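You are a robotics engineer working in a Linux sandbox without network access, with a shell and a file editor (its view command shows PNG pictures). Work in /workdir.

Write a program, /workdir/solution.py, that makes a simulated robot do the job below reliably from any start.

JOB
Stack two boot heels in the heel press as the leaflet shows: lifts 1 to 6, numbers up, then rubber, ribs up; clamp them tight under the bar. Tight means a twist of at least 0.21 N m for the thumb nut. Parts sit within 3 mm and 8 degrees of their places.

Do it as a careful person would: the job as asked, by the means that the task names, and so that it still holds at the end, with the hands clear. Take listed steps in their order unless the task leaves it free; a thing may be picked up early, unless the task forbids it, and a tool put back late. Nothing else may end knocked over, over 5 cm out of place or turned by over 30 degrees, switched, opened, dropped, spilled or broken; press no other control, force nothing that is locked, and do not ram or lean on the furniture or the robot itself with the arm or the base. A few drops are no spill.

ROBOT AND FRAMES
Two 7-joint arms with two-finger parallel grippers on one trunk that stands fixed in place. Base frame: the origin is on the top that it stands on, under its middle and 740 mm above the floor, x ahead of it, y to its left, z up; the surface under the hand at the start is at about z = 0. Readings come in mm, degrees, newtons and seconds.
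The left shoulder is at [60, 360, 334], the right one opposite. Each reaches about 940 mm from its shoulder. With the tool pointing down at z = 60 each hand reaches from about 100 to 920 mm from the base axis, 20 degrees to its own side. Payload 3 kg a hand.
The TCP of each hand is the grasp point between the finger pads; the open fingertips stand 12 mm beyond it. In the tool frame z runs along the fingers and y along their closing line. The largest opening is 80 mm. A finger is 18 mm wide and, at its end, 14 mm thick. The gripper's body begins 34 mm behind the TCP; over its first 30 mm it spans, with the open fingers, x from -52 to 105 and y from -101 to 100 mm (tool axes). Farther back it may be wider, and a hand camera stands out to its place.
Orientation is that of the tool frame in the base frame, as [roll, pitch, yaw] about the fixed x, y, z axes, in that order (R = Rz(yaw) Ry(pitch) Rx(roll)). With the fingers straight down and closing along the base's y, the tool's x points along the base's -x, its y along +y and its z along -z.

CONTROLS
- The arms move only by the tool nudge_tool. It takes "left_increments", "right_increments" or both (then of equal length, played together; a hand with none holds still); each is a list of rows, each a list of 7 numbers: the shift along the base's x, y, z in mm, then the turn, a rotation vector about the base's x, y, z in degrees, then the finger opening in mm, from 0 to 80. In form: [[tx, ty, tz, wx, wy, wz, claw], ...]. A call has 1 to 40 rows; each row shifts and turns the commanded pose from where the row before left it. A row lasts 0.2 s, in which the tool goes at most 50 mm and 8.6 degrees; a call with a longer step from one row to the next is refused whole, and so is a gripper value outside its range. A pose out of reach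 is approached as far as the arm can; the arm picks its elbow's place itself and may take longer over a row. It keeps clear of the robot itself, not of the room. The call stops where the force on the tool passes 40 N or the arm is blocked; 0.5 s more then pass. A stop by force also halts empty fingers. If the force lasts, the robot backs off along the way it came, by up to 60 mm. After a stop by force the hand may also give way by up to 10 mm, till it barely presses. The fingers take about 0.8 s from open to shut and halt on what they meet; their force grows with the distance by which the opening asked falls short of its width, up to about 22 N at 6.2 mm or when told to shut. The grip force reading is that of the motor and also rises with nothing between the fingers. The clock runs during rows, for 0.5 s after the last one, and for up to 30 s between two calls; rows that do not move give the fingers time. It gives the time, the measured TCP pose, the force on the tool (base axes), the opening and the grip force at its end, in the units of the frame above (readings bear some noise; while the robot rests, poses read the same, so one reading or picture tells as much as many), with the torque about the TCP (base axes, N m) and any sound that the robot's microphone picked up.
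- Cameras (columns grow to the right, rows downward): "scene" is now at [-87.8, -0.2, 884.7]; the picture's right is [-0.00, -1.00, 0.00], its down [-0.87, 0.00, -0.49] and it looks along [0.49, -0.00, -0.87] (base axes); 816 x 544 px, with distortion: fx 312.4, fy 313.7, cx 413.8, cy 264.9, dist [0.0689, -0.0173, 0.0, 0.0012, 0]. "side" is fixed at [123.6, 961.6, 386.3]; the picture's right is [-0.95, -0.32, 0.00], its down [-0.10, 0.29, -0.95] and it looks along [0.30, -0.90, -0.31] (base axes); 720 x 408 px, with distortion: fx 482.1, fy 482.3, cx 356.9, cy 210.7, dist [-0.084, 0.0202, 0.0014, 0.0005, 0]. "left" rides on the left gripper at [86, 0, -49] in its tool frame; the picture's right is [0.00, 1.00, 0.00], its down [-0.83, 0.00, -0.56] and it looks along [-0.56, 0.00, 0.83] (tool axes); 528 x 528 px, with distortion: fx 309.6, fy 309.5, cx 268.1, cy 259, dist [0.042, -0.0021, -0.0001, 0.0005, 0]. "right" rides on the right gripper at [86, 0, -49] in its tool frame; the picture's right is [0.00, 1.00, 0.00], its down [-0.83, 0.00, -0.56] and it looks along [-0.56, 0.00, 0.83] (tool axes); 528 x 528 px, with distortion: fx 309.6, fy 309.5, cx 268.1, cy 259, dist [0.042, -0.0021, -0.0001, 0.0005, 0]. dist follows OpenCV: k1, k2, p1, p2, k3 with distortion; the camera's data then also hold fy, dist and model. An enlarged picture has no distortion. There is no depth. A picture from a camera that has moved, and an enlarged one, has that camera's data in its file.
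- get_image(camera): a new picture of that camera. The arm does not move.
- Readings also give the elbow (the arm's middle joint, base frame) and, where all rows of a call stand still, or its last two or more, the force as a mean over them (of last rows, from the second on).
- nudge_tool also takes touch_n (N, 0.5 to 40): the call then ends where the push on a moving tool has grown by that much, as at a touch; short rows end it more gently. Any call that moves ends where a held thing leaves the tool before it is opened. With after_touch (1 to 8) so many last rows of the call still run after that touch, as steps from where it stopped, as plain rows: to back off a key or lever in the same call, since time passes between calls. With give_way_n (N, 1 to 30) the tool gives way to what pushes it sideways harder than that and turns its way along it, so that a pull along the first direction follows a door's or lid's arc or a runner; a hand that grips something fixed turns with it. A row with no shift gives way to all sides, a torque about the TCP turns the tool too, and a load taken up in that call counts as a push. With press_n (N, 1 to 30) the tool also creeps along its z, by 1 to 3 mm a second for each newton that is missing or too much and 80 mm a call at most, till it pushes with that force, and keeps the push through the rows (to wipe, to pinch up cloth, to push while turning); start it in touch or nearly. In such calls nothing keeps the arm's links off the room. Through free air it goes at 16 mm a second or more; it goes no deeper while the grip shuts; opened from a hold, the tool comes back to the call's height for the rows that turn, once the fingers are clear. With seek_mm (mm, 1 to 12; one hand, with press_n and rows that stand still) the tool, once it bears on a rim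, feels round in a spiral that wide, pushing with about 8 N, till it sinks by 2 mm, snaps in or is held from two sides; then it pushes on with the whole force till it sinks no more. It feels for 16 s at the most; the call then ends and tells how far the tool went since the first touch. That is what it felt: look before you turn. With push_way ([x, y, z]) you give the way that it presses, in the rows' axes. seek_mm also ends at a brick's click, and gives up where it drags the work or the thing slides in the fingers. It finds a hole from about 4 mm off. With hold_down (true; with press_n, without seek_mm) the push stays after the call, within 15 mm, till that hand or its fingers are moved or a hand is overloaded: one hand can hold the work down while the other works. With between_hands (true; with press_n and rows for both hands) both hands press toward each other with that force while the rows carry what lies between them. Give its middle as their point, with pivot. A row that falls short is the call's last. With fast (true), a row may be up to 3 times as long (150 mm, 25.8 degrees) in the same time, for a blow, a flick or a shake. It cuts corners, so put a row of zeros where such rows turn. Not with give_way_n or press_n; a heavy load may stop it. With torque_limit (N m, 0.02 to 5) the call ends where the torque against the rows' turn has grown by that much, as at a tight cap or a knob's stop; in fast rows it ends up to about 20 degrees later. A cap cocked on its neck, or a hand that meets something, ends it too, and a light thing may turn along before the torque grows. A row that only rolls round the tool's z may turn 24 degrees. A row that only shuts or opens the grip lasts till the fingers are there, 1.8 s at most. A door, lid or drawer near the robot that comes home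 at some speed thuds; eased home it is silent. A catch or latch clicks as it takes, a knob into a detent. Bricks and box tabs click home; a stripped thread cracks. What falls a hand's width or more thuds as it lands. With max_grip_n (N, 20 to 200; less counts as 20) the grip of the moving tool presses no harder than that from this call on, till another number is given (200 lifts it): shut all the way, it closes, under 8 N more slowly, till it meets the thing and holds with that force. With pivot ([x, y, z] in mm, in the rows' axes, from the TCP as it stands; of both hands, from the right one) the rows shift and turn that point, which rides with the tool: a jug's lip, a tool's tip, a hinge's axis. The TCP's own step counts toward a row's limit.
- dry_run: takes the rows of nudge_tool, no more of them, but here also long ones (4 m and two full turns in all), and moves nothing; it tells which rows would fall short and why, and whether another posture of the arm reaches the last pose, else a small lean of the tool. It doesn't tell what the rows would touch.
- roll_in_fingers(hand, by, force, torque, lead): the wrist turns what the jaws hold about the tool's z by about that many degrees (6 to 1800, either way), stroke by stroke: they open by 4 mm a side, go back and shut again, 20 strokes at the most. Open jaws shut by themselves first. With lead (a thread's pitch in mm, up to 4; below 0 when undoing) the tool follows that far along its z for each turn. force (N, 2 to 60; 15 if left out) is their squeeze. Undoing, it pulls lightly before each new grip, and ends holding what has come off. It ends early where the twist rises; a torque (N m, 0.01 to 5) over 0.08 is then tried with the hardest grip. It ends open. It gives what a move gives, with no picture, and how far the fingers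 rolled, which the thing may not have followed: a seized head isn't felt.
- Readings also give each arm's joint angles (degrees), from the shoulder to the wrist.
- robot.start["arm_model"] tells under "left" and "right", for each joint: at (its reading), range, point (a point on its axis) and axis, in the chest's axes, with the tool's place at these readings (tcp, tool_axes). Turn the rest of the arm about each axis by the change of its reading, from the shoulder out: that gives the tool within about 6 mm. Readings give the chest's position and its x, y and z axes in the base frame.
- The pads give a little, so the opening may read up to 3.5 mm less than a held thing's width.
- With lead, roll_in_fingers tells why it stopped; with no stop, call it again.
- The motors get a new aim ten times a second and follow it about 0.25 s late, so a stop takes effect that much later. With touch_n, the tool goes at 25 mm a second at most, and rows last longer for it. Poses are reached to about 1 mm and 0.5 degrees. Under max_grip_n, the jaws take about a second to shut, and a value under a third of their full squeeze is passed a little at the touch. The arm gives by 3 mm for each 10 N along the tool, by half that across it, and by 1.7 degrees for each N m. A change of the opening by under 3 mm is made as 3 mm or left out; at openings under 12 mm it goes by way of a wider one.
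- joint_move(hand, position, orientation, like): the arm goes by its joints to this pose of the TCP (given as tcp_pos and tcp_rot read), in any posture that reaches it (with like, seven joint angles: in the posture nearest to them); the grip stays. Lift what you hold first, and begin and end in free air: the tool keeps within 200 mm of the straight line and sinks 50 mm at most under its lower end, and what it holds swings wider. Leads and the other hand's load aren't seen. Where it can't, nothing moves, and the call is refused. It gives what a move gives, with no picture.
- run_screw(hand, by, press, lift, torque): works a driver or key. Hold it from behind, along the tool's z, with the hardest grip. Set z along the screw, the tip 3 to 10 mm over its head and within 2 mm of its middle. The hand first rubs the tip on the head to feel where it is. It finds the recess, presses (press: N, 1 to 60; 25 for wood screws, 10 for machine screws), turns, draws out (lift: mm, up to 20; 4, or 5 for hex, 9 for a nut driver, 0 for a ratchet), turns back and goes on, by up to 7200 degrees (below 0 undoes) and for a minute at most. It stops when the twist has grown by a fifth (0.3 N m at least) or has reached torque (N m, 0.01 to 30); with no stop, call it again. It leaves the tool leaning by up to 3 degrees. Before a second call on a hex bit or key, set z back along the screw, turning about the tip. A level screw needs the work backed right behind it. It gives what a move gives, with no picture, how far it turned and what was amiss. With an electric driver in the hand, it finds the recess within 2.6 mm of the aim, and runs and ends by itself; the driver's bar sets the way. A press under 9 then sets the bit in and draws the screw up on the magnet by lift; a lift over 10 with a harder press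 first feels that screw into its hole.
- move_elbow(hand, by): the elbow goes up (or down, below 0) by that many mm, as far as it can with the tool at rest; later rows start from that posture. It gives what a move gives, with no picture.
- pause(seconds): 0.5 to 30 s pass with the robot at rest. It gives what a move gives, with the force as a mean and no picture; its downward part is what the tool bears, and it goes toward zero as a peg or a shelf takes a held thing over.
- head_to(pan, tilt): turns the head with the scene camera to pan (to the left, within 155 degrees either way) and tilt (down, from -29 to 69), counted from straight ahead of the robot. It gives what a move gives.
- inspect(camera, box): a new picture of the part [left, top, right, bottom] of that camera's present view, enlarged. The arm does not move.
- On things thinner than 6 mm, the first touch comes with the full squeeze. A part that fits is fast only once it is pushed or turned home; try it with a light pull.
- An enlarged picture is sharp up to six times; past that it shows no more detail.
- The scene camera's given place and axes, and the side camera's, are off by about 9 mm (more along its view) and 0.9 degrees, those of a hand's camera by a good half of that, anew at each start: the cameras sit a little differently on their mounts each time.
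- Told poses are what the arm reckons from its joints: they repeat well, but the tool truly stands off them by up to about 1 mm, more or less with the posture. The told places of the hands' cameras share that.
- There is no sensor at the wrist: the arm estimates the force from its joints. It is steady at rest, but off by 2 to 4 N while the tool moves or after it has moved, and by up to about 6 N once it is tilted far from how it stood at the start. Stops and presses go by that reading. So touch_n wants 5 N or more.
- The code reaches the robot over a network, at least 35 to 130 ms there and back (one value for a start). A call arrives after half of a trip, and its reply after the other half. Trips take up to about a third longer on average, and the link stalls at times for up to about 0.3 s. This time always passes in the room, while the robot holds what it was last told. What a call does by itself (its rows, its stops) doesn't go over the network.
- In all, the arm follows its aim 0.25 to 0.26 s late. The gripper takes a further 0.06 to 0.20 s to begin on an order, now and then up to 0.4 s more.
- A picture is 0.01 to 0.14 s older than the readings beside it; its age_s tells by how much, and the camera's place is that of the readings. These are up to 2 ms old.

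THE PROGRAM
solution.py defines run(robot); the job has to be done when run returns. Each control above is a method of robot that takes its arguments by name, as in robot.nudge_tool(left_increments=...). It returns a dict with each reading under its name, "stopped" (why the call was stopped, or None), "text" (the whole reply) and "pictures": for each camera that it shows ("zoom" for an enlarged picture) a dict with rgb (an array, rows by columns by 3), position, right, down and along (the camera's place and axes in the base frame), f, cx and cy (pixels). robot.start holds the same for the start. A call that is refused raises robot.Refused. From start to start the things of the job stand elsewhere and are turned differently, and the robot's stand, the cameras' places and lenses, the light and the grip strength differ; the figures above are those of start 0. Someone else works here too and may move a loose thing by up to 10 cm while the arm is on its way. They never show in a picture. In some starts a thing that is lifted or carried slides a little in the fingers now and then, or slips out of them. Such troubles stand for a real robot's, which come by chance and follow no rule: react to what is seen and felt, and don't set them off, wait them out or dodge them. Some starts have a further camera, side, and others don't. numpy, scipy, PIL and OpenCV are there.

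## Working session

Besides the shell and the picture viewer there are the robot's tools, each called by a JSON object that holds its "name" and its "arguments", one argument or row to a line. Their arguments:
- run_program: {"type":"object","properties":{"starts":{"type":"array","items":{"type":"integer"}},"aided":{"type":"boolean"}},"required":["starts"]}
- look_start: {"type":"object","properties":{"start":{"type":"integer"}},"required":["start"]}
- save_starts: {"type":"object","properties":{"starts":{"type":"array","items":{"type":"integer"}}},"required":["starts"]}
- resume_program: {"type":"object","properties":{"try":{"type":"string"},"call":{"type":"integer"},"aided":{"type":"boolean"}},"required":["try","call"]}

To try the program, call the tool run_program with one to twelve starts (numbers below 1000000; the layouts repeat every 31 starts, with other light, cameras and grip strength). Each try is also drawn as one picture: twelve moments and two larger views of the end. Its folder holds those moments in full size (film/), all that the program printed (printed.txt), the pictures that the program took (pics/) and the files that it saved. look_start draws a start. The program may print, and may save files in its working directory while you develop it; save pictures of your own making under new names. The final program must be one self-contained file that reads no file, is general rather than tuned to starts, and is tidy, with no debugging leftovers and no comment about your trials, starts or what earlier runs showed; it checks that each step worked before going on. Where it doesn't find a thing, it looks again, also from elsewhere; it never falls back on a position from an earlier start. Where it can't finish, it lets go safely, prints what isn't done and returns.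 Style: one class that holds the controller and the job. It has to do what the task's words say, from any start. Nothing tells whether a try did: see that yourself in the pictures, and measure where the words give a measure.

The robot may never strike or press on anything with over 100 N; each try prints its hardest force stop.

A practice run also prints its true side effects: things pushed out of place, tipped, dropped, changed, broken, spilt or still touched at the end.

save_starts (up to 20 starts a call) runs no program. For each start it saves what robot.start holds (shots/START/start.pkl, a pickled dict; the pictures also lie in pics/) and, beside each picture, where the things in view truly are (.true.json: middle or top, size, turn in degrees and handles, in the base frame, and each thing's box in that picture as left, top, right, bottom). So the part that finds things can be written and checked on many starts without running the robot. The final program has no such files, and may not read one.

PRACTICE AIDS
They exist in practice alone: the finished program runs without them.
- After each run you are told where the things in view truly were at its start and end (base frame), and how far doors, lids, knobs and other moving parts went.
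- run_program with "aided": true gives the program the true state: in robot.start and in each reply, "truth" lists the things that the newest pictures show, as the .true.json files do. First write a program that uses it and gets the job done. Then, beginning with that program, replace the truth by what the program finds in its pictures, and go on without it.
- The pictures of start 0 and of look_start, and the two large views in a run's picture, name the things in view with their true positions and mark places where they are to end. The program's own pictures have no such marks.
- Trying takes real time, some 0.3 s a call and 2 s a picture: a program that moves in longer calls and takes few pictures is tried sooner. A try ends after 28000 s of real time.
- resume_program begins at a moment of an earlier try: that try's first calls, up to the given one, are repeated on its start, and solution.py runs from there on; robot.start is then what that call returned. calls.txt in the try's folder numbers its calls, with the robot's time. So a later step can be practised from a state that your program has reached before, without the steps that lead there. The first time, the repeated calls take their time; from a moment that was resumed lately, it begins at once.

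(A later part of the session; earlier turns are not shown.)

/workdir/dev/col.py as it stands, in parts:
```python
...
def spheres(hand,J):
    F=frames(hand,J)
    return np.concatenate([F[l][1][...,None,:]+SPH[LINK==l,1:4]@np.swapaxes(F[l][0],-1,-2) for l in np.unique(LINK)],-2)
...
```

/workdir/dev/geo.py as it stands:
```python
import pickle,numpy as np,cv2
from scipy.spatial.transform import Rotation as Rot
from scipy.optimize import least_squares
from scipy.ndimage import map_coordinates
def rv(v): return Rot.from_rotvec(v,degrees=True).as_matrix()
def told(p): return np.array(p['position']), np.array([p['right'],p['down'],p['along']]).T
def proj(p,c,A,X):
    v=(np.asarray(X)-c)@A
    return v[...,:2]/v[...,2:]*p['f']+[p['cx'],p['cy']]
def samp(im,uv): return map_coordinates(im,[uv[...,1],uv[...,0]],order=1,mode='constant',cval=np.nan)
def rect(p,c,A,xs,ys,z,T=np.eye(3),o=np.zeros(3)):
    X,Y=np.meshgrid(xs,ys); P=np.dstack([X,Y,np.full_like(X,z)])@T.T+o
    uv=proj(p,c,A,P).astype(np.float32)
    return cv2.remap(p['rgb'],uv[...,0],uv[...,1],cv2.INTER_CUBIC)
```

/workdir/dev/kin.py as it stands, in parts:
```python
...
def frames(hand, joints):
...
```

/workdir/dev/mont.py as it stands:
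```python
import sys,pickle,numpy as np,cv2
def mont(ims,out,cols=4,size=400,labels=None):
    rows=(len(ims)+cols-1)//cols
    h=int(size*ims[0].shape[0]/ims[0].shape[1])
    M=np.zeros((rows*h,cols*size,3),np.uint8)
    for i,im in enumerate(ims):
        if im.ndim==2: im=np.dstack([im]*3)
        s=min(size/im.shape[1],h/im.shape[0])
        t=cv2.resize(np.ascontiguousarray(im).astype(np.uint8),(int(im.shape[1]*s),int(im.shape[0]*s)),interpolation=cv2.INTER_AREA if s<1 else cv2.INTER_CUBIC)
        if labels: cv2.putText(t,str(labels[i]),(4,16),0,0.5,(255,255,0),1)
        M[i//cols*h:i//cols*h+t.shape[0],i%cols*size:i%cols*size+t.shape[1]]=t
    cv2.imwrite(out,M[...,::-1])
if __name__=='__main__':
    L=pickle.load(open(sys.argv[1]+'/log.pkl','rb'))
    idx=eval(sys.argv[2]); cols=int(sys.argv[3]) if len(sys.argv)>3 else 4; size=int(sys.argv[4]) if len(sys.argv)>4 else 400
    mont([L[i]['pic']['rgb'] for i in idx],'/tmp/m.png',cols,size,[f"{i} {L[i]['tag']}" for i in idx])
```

```bash
cd /workdir; cat > dev/t.py <<'E'
import pickle,sys
sys.path.insert(0,'dev')
from mont import mont
S=[0,1,2,4,5,10,11,18,22,24,29,30]
L={s:pickle.load(open(f'runs/008_start{s}/log.pkl','rb')) for s in S}
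mont([L[s][1]['pic']['rgb'] for s in S],'/tmp/m1.png',3,600,S)
mont([L[s][i]['pic']['rgb'] for s in (4,24) for i in (0,2,3,4,5,6)],'/tmp/m2.png',3,600)
E
python3 dev/t.py
```

```text
(no output)
```

View /tmp/m1.png

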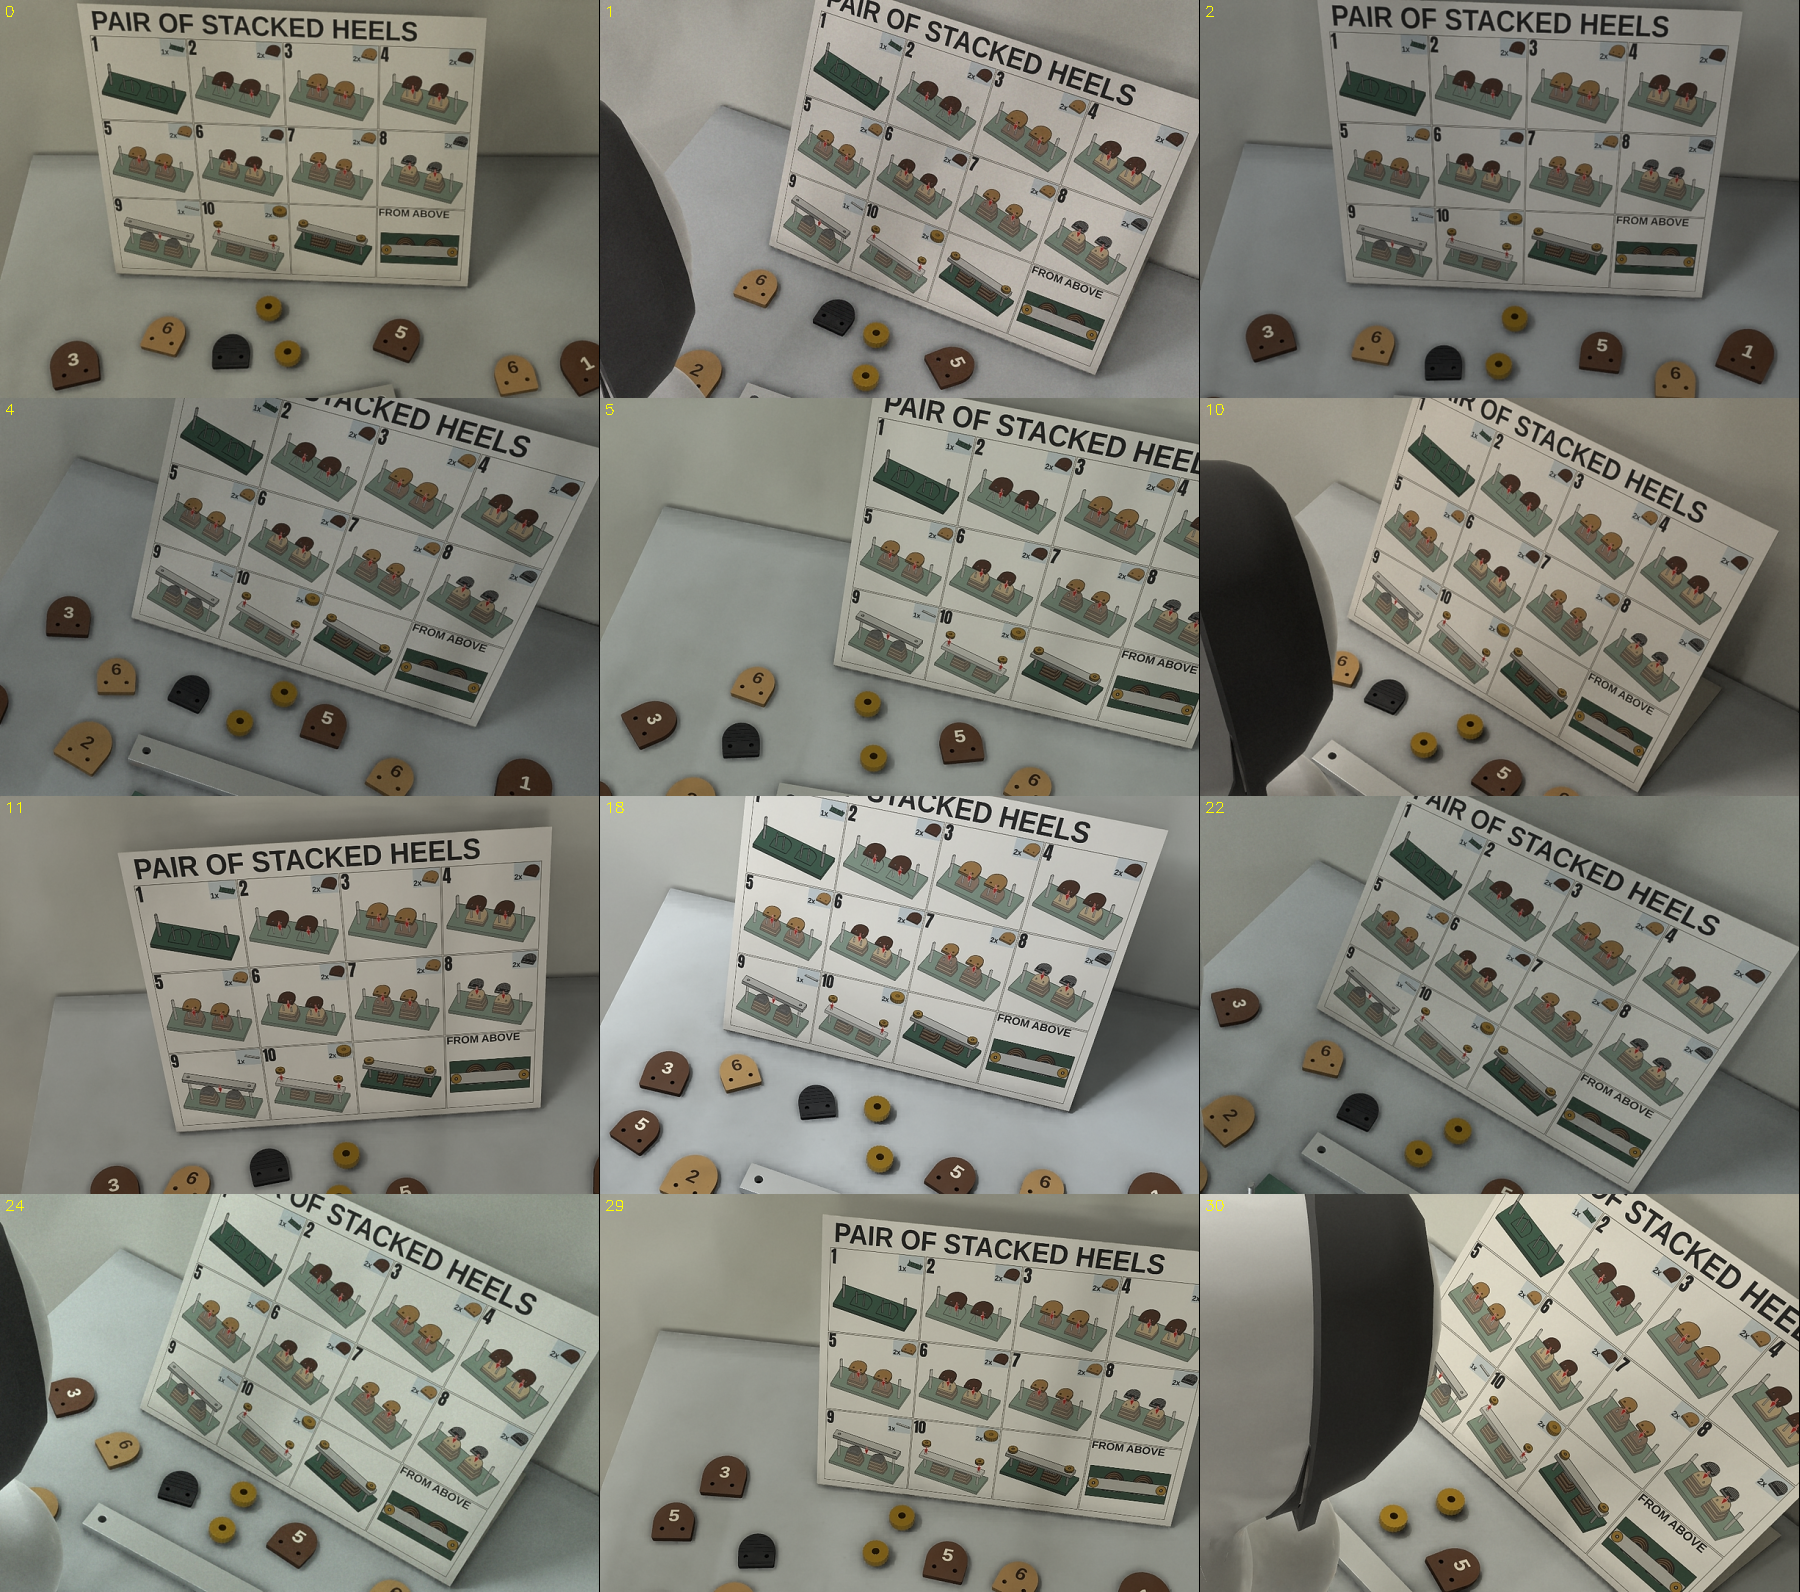

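View /tmp/m2.png

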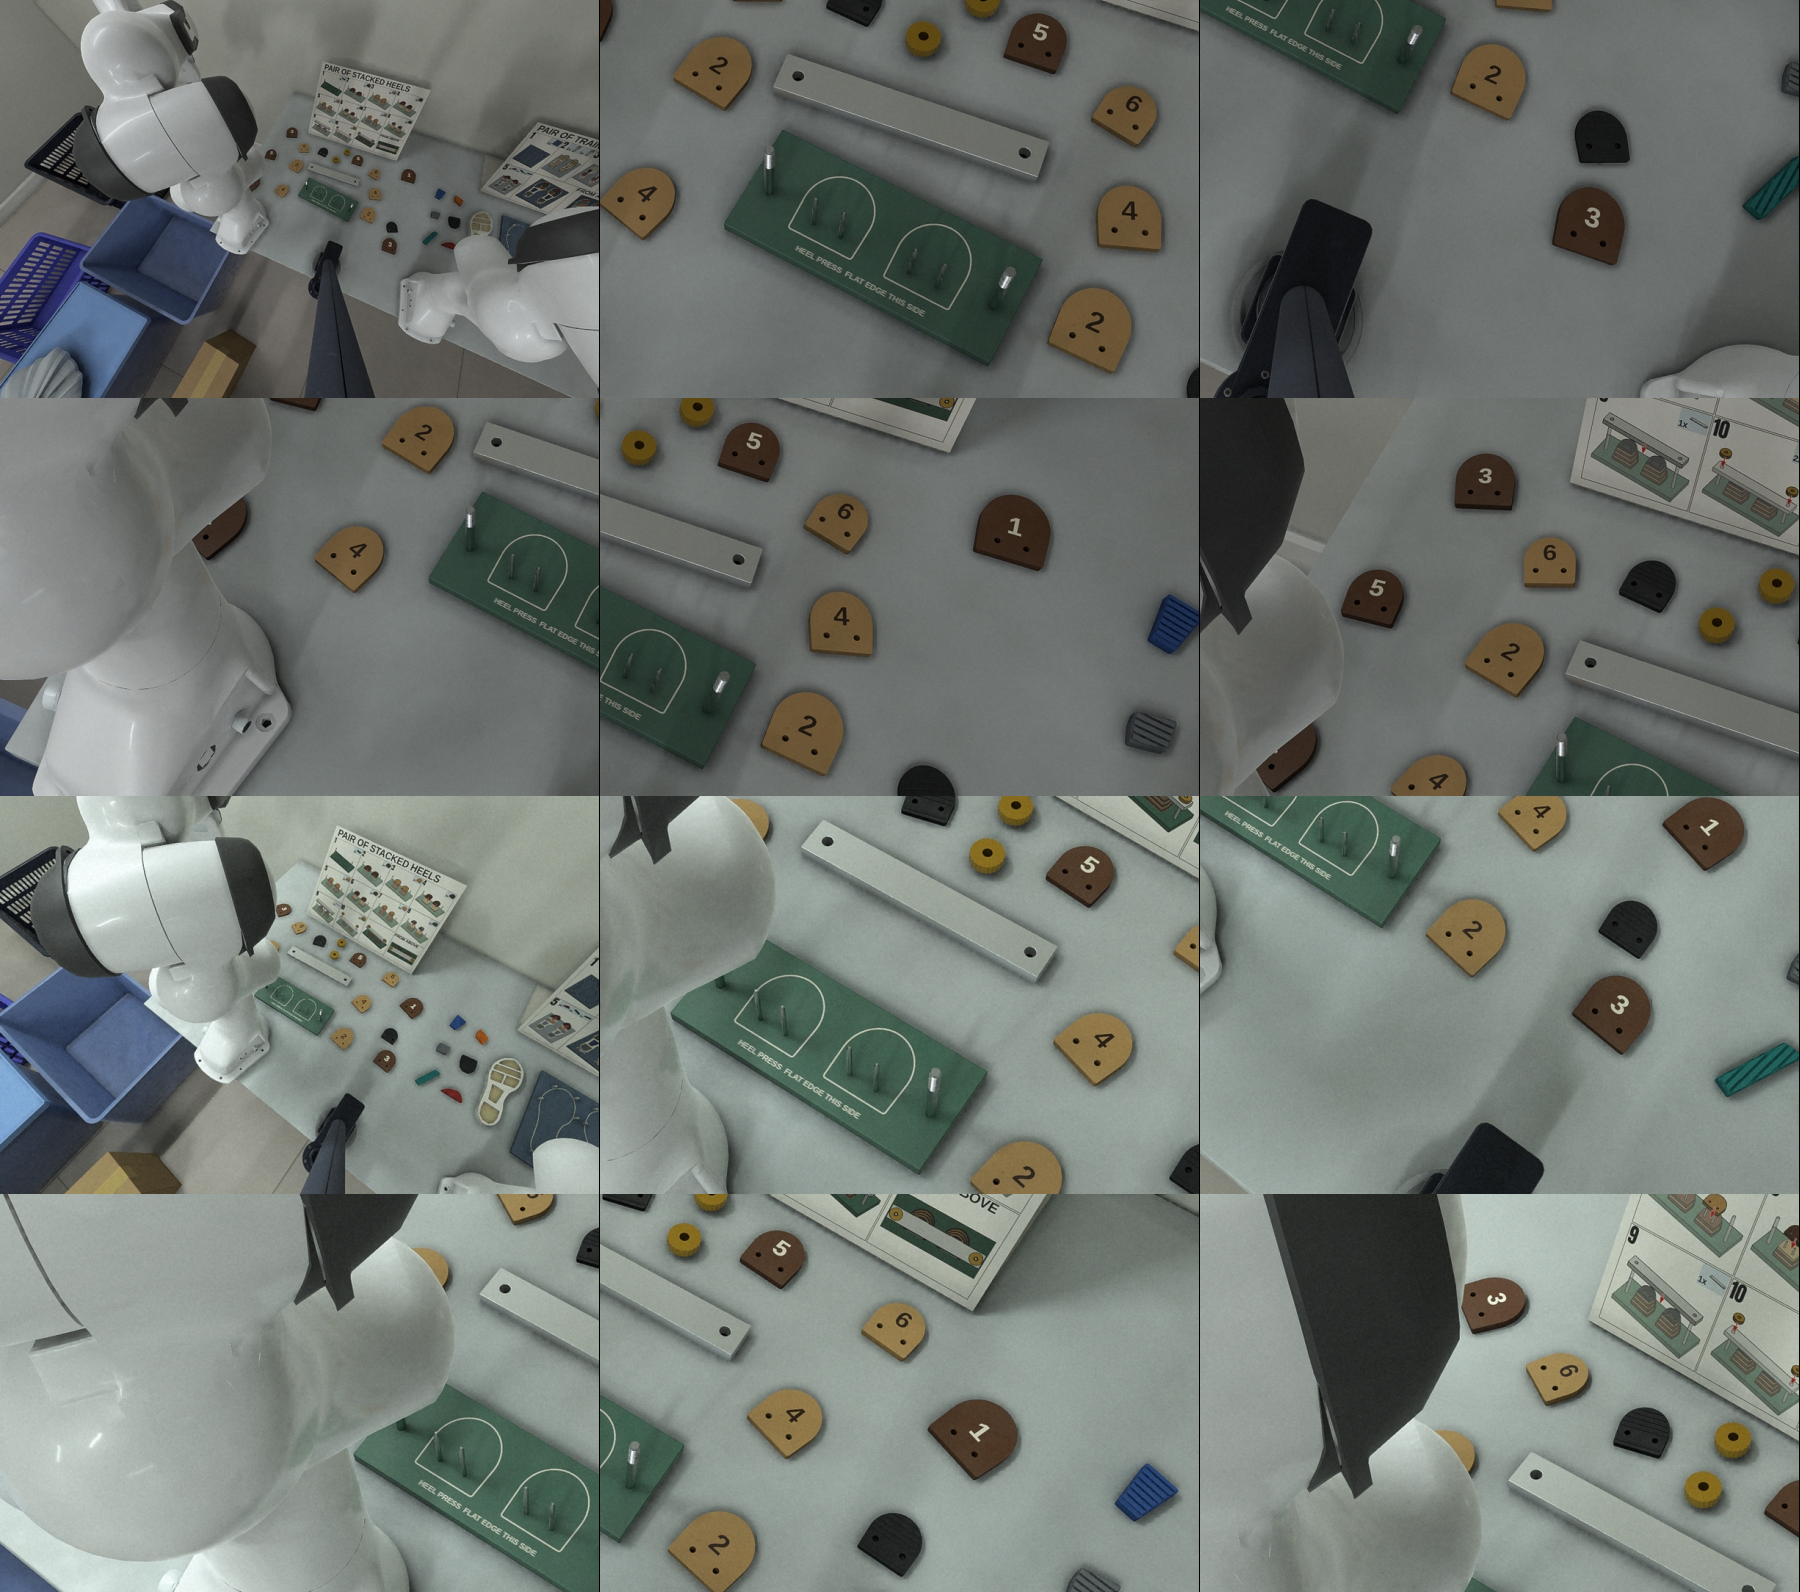

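```bash
cd /workdir/dev; cat > t.py <<'E'
from kin import *
exec(open('col.py').read())
import itertools
eye=np.array([-100,35,882.])
X,Y=np.meshgrid(np.arange(120,560,20),np.arange(200,740,20)); P=np.c_[X.ravel(),Y.ravel(),0*X.ravel()]
d=P-eye; L=np.linalg.norm(d,axis=1); d/=L[:,None]
out=[]
for j1,j2,j3,j4 in itertools.product([-55,-70,-85,-100,-120],[-35,-20,-10,0,10,20],[0,20,40],[120,130,140,150]):
    J=np.array([j1,j2,j3,j4,0,180-j4-j2,-20.])
    S=spheres('left',J); t=(S-eye)@d.T; dd=np.sqrt(((S-eye)**2).sum(1)[:,None]-t**2)
    hid=(dd<RAD[:,None]).any(0).mean()
    p=frames('left',J)[-1][1]
    if p[2]>220 and (S[:,1]+RAD).max()<880: out.append((round(hid,2),J.tolist(),p.round().tolist(),round((S[:,1]+RAD).max()),round((S[:,0]-RAD).min())))
out.sort()
for o in out[:14]: print(o)
print(out[-1])
from geo import *
L=pickle.load(open('../runs/008_start0/log.pkl','rb')); p=L[1]['pic']; c,A=told(p)
cv2.imwrite('/tmp/m.png',cv2.resize(p['rgb'],None,fx=2,fy=2,interpolation=cv2.INTER_CUBIC)[...,::-1]); print(p['f'],p['cx'],p['cy'])
E
python3 t.py
```

```text
(np.float64(0.3), [-85.0, 10.0, 40.0, 120.0, 0.0, 50.0, -20.0], [469.0, 764.0, 264.0], 866, -70)
(np.float64(0.31), [-120.0, -10.0, 0.0, 130.0, 0.0, 60.0, -20.0], [-184.0, 783.0, 332.0], 870, -289)
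(np.float64(0.31), [-120.0, -10.0, 0.0, 140.0, 0.0, 50.0, -20.0], [-171.0, 760.0, 269.0], 847, -276)
(np.float64(0.31), [-85.0, 0.0, 40.0, 120.0, 0.0, 60.0, -20.0], [445.0, 745.0, 322.0], 844, -70)
(np.float64(0.31), [-85.0, 0.0, 40.0, 130.0, 0.0, 50.0, -20.0], [426.0, 726.0, 259.0], 825, -70)
(np.float64(0.32), [-70.0, 10.0, 40.0, 120.0, 0.0, 50.0, -20.0], [559.0, 644.0, 264.0], 754, -66)
(np.float64(0.33), [-100.0, -10.0, 40.0, 130.0, 0.0, 60.0, -20.0], [299.0, 785.0, 312.0], 872, -69)
(np.float64(0.33), [-100.0, -10.0, 40.0, 140.0, 0.0, 50.0, -20.0], [278.0, 763.0, 251.0], 850, -69)
(np.float64(0.33), [-85.0, -10.0, 20.0, 140.0, 0.0, 50.0, -20.0], [249.0, 780.0, 264.0], 863, -70)
(np.float64(0.33), [-85.0, -10.0, 40.0, 120.0, 0.0, 70.0, -20.0], [418.0, 717.0, 378.0], 811, -70)
(np.float64(0.33), [-85.0, -10.0, 40.0, 130.0, 0.0, 60.0, -20.0], [401.0, 709.0, 312.0], 804, -70)
(np.float64(0.33), [-85.0, -10.0, 40.0, 140.0, 0.0, 50.0, -20.0], [375.0, 693.0, 251.0], 788, -70)
(np.float64(0.33), [-70.0, 0.0, 20.0, 120.0, 0.0, 60.0, -20.0], [410.0, 777.0, 322.0], 873, -66)
(np.float64(0.33), [-70.0, 0.0, 20.0, 130.0, 0.0, 50.0, -20.0], [393.0, 757.0, 259.0], 852, -66)
(np.float64(0.73), [-55.0, -35.0, 40.0, 150.0, 0.0, 65.0, -20.0], [390.0, 495.0, 305.0], 577, -72)
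1224.8 549.5 513.4
```

View /tmp/m.png

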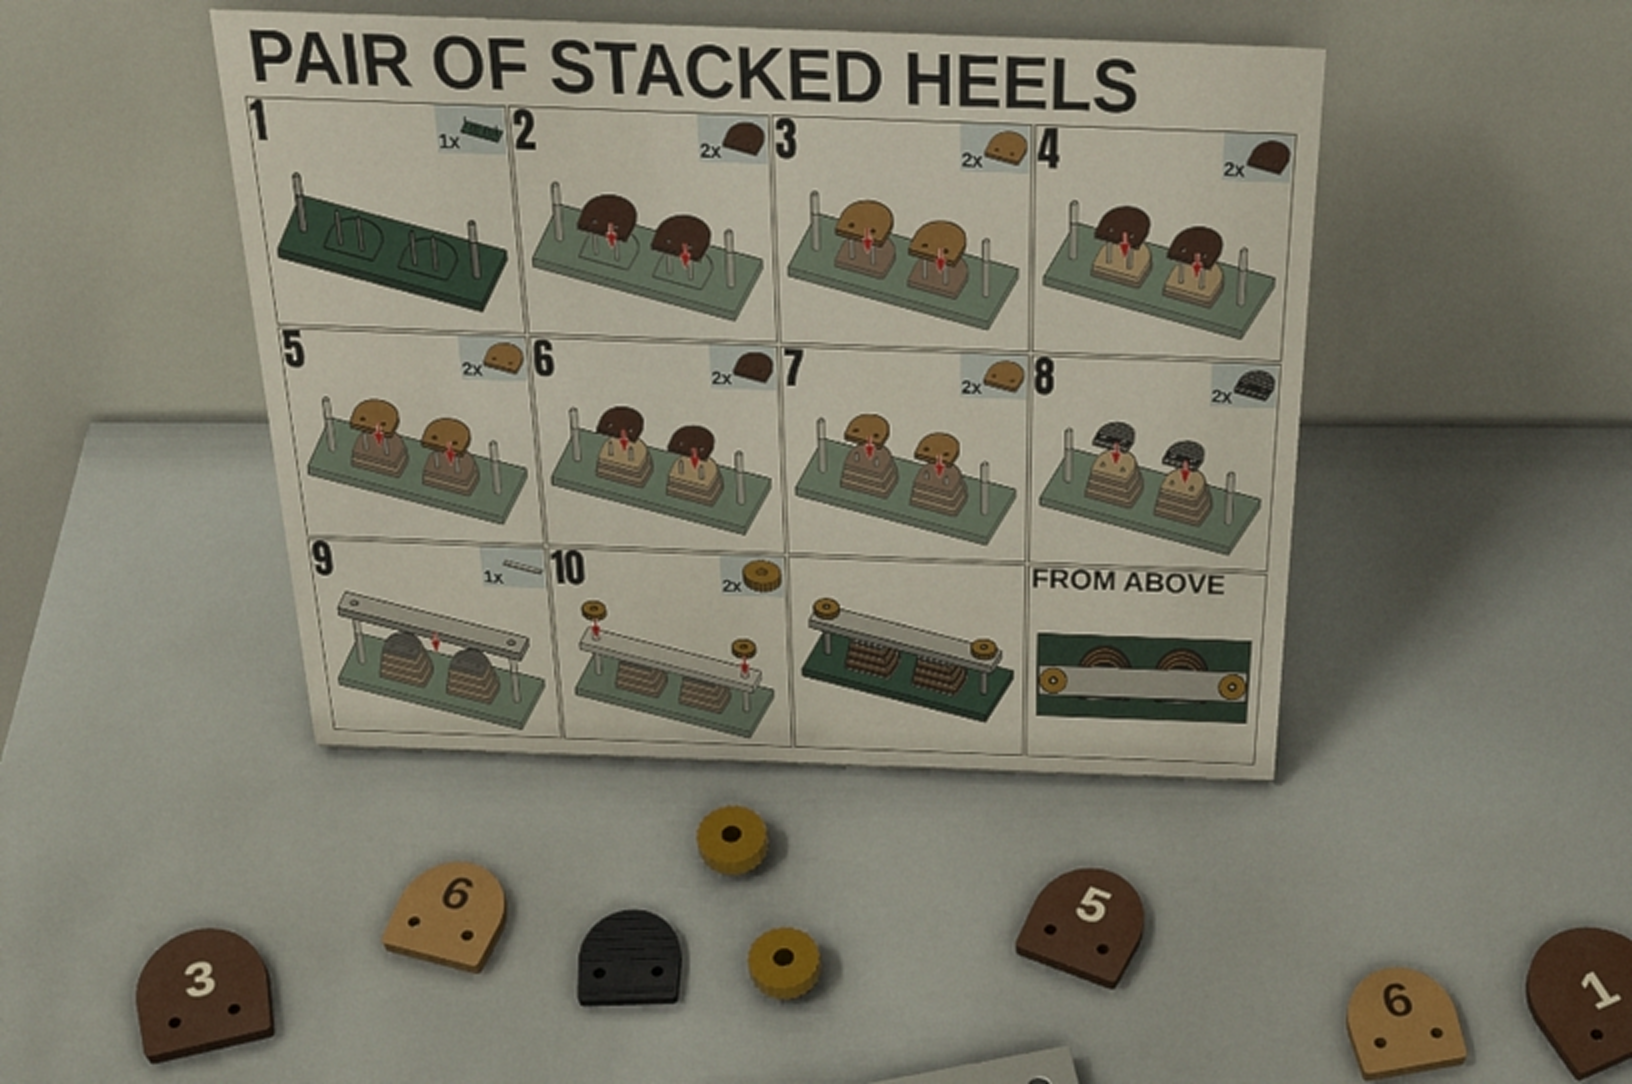

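```bash
cd /workdir/dev; cat > t.py <<'E'
from geo import *
L=pickle.load(open('../runs/008_start0/log.pkl','rb')); p=L[1]['pic']; c,A=told(p)
uv=(np.array([[318,743],[1274,780],[1325,48],[210,10.]])-.5)/2
K=np.array([[p['f'],0,p['cx']],[0,p['f'],p['cy']],[0,0,1]])
O=np.array([[-210,0,0],[210,0,0],[210,297,0],[-210,297,0.]])
ok,r,t=cv2.solvePnP(O,uv,K,None)
R=A@cv2.Rodrigues(r)[0]; o=c+A@t[:,0]
print(o,R.round(3),np.degrees(np.arccos(R[2,2])),(proj(p,c,A,O@R.T+o)-uv).round(2))
H=cv2.getPerspectiveTransform(uv.astype('f'),O[:,:2].astype('f'))
q=(np.array([[334,729],[564,738],[794,746],[1025,755],[1255,763],[246,97],[507,106],[770,116],[1034,125],[1296,134],[278,326],[1281,363],[307,538],[1267,571]])-.5)/2
print(cv2.perspectiveTransform(q[None],H)[0].round(1))
E
python3 t.py
```

```text
[537.01894029 131.28790372  13.1020375 ] [[-0.053  0.515 -0.856]
 [-0.999 -0.026  0.046]
 [ 0.002  0.857  0.515]] 58.97054204840411 [[-1.25 -1.  ]
 [ 1.18 -0.06]
 [-0.3   0.04]
 [ 0.29  0.88]]
[[-202.     6.9]
 [-100.9    6.9]
 [   0.     7.3]
 [ 101.     7.2]
 [ 201.2    7.7]
 [-201.   266.5]
 [-100.5  266.5]
 [   0.4  266.2]
 [ 101.4  266.3]
 [ 201.3  266.3]
 [-201.3  180.3]
 [ 201.2  180. ]
 [-201.8   92.9]
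 [ 201.    94.1]]
```

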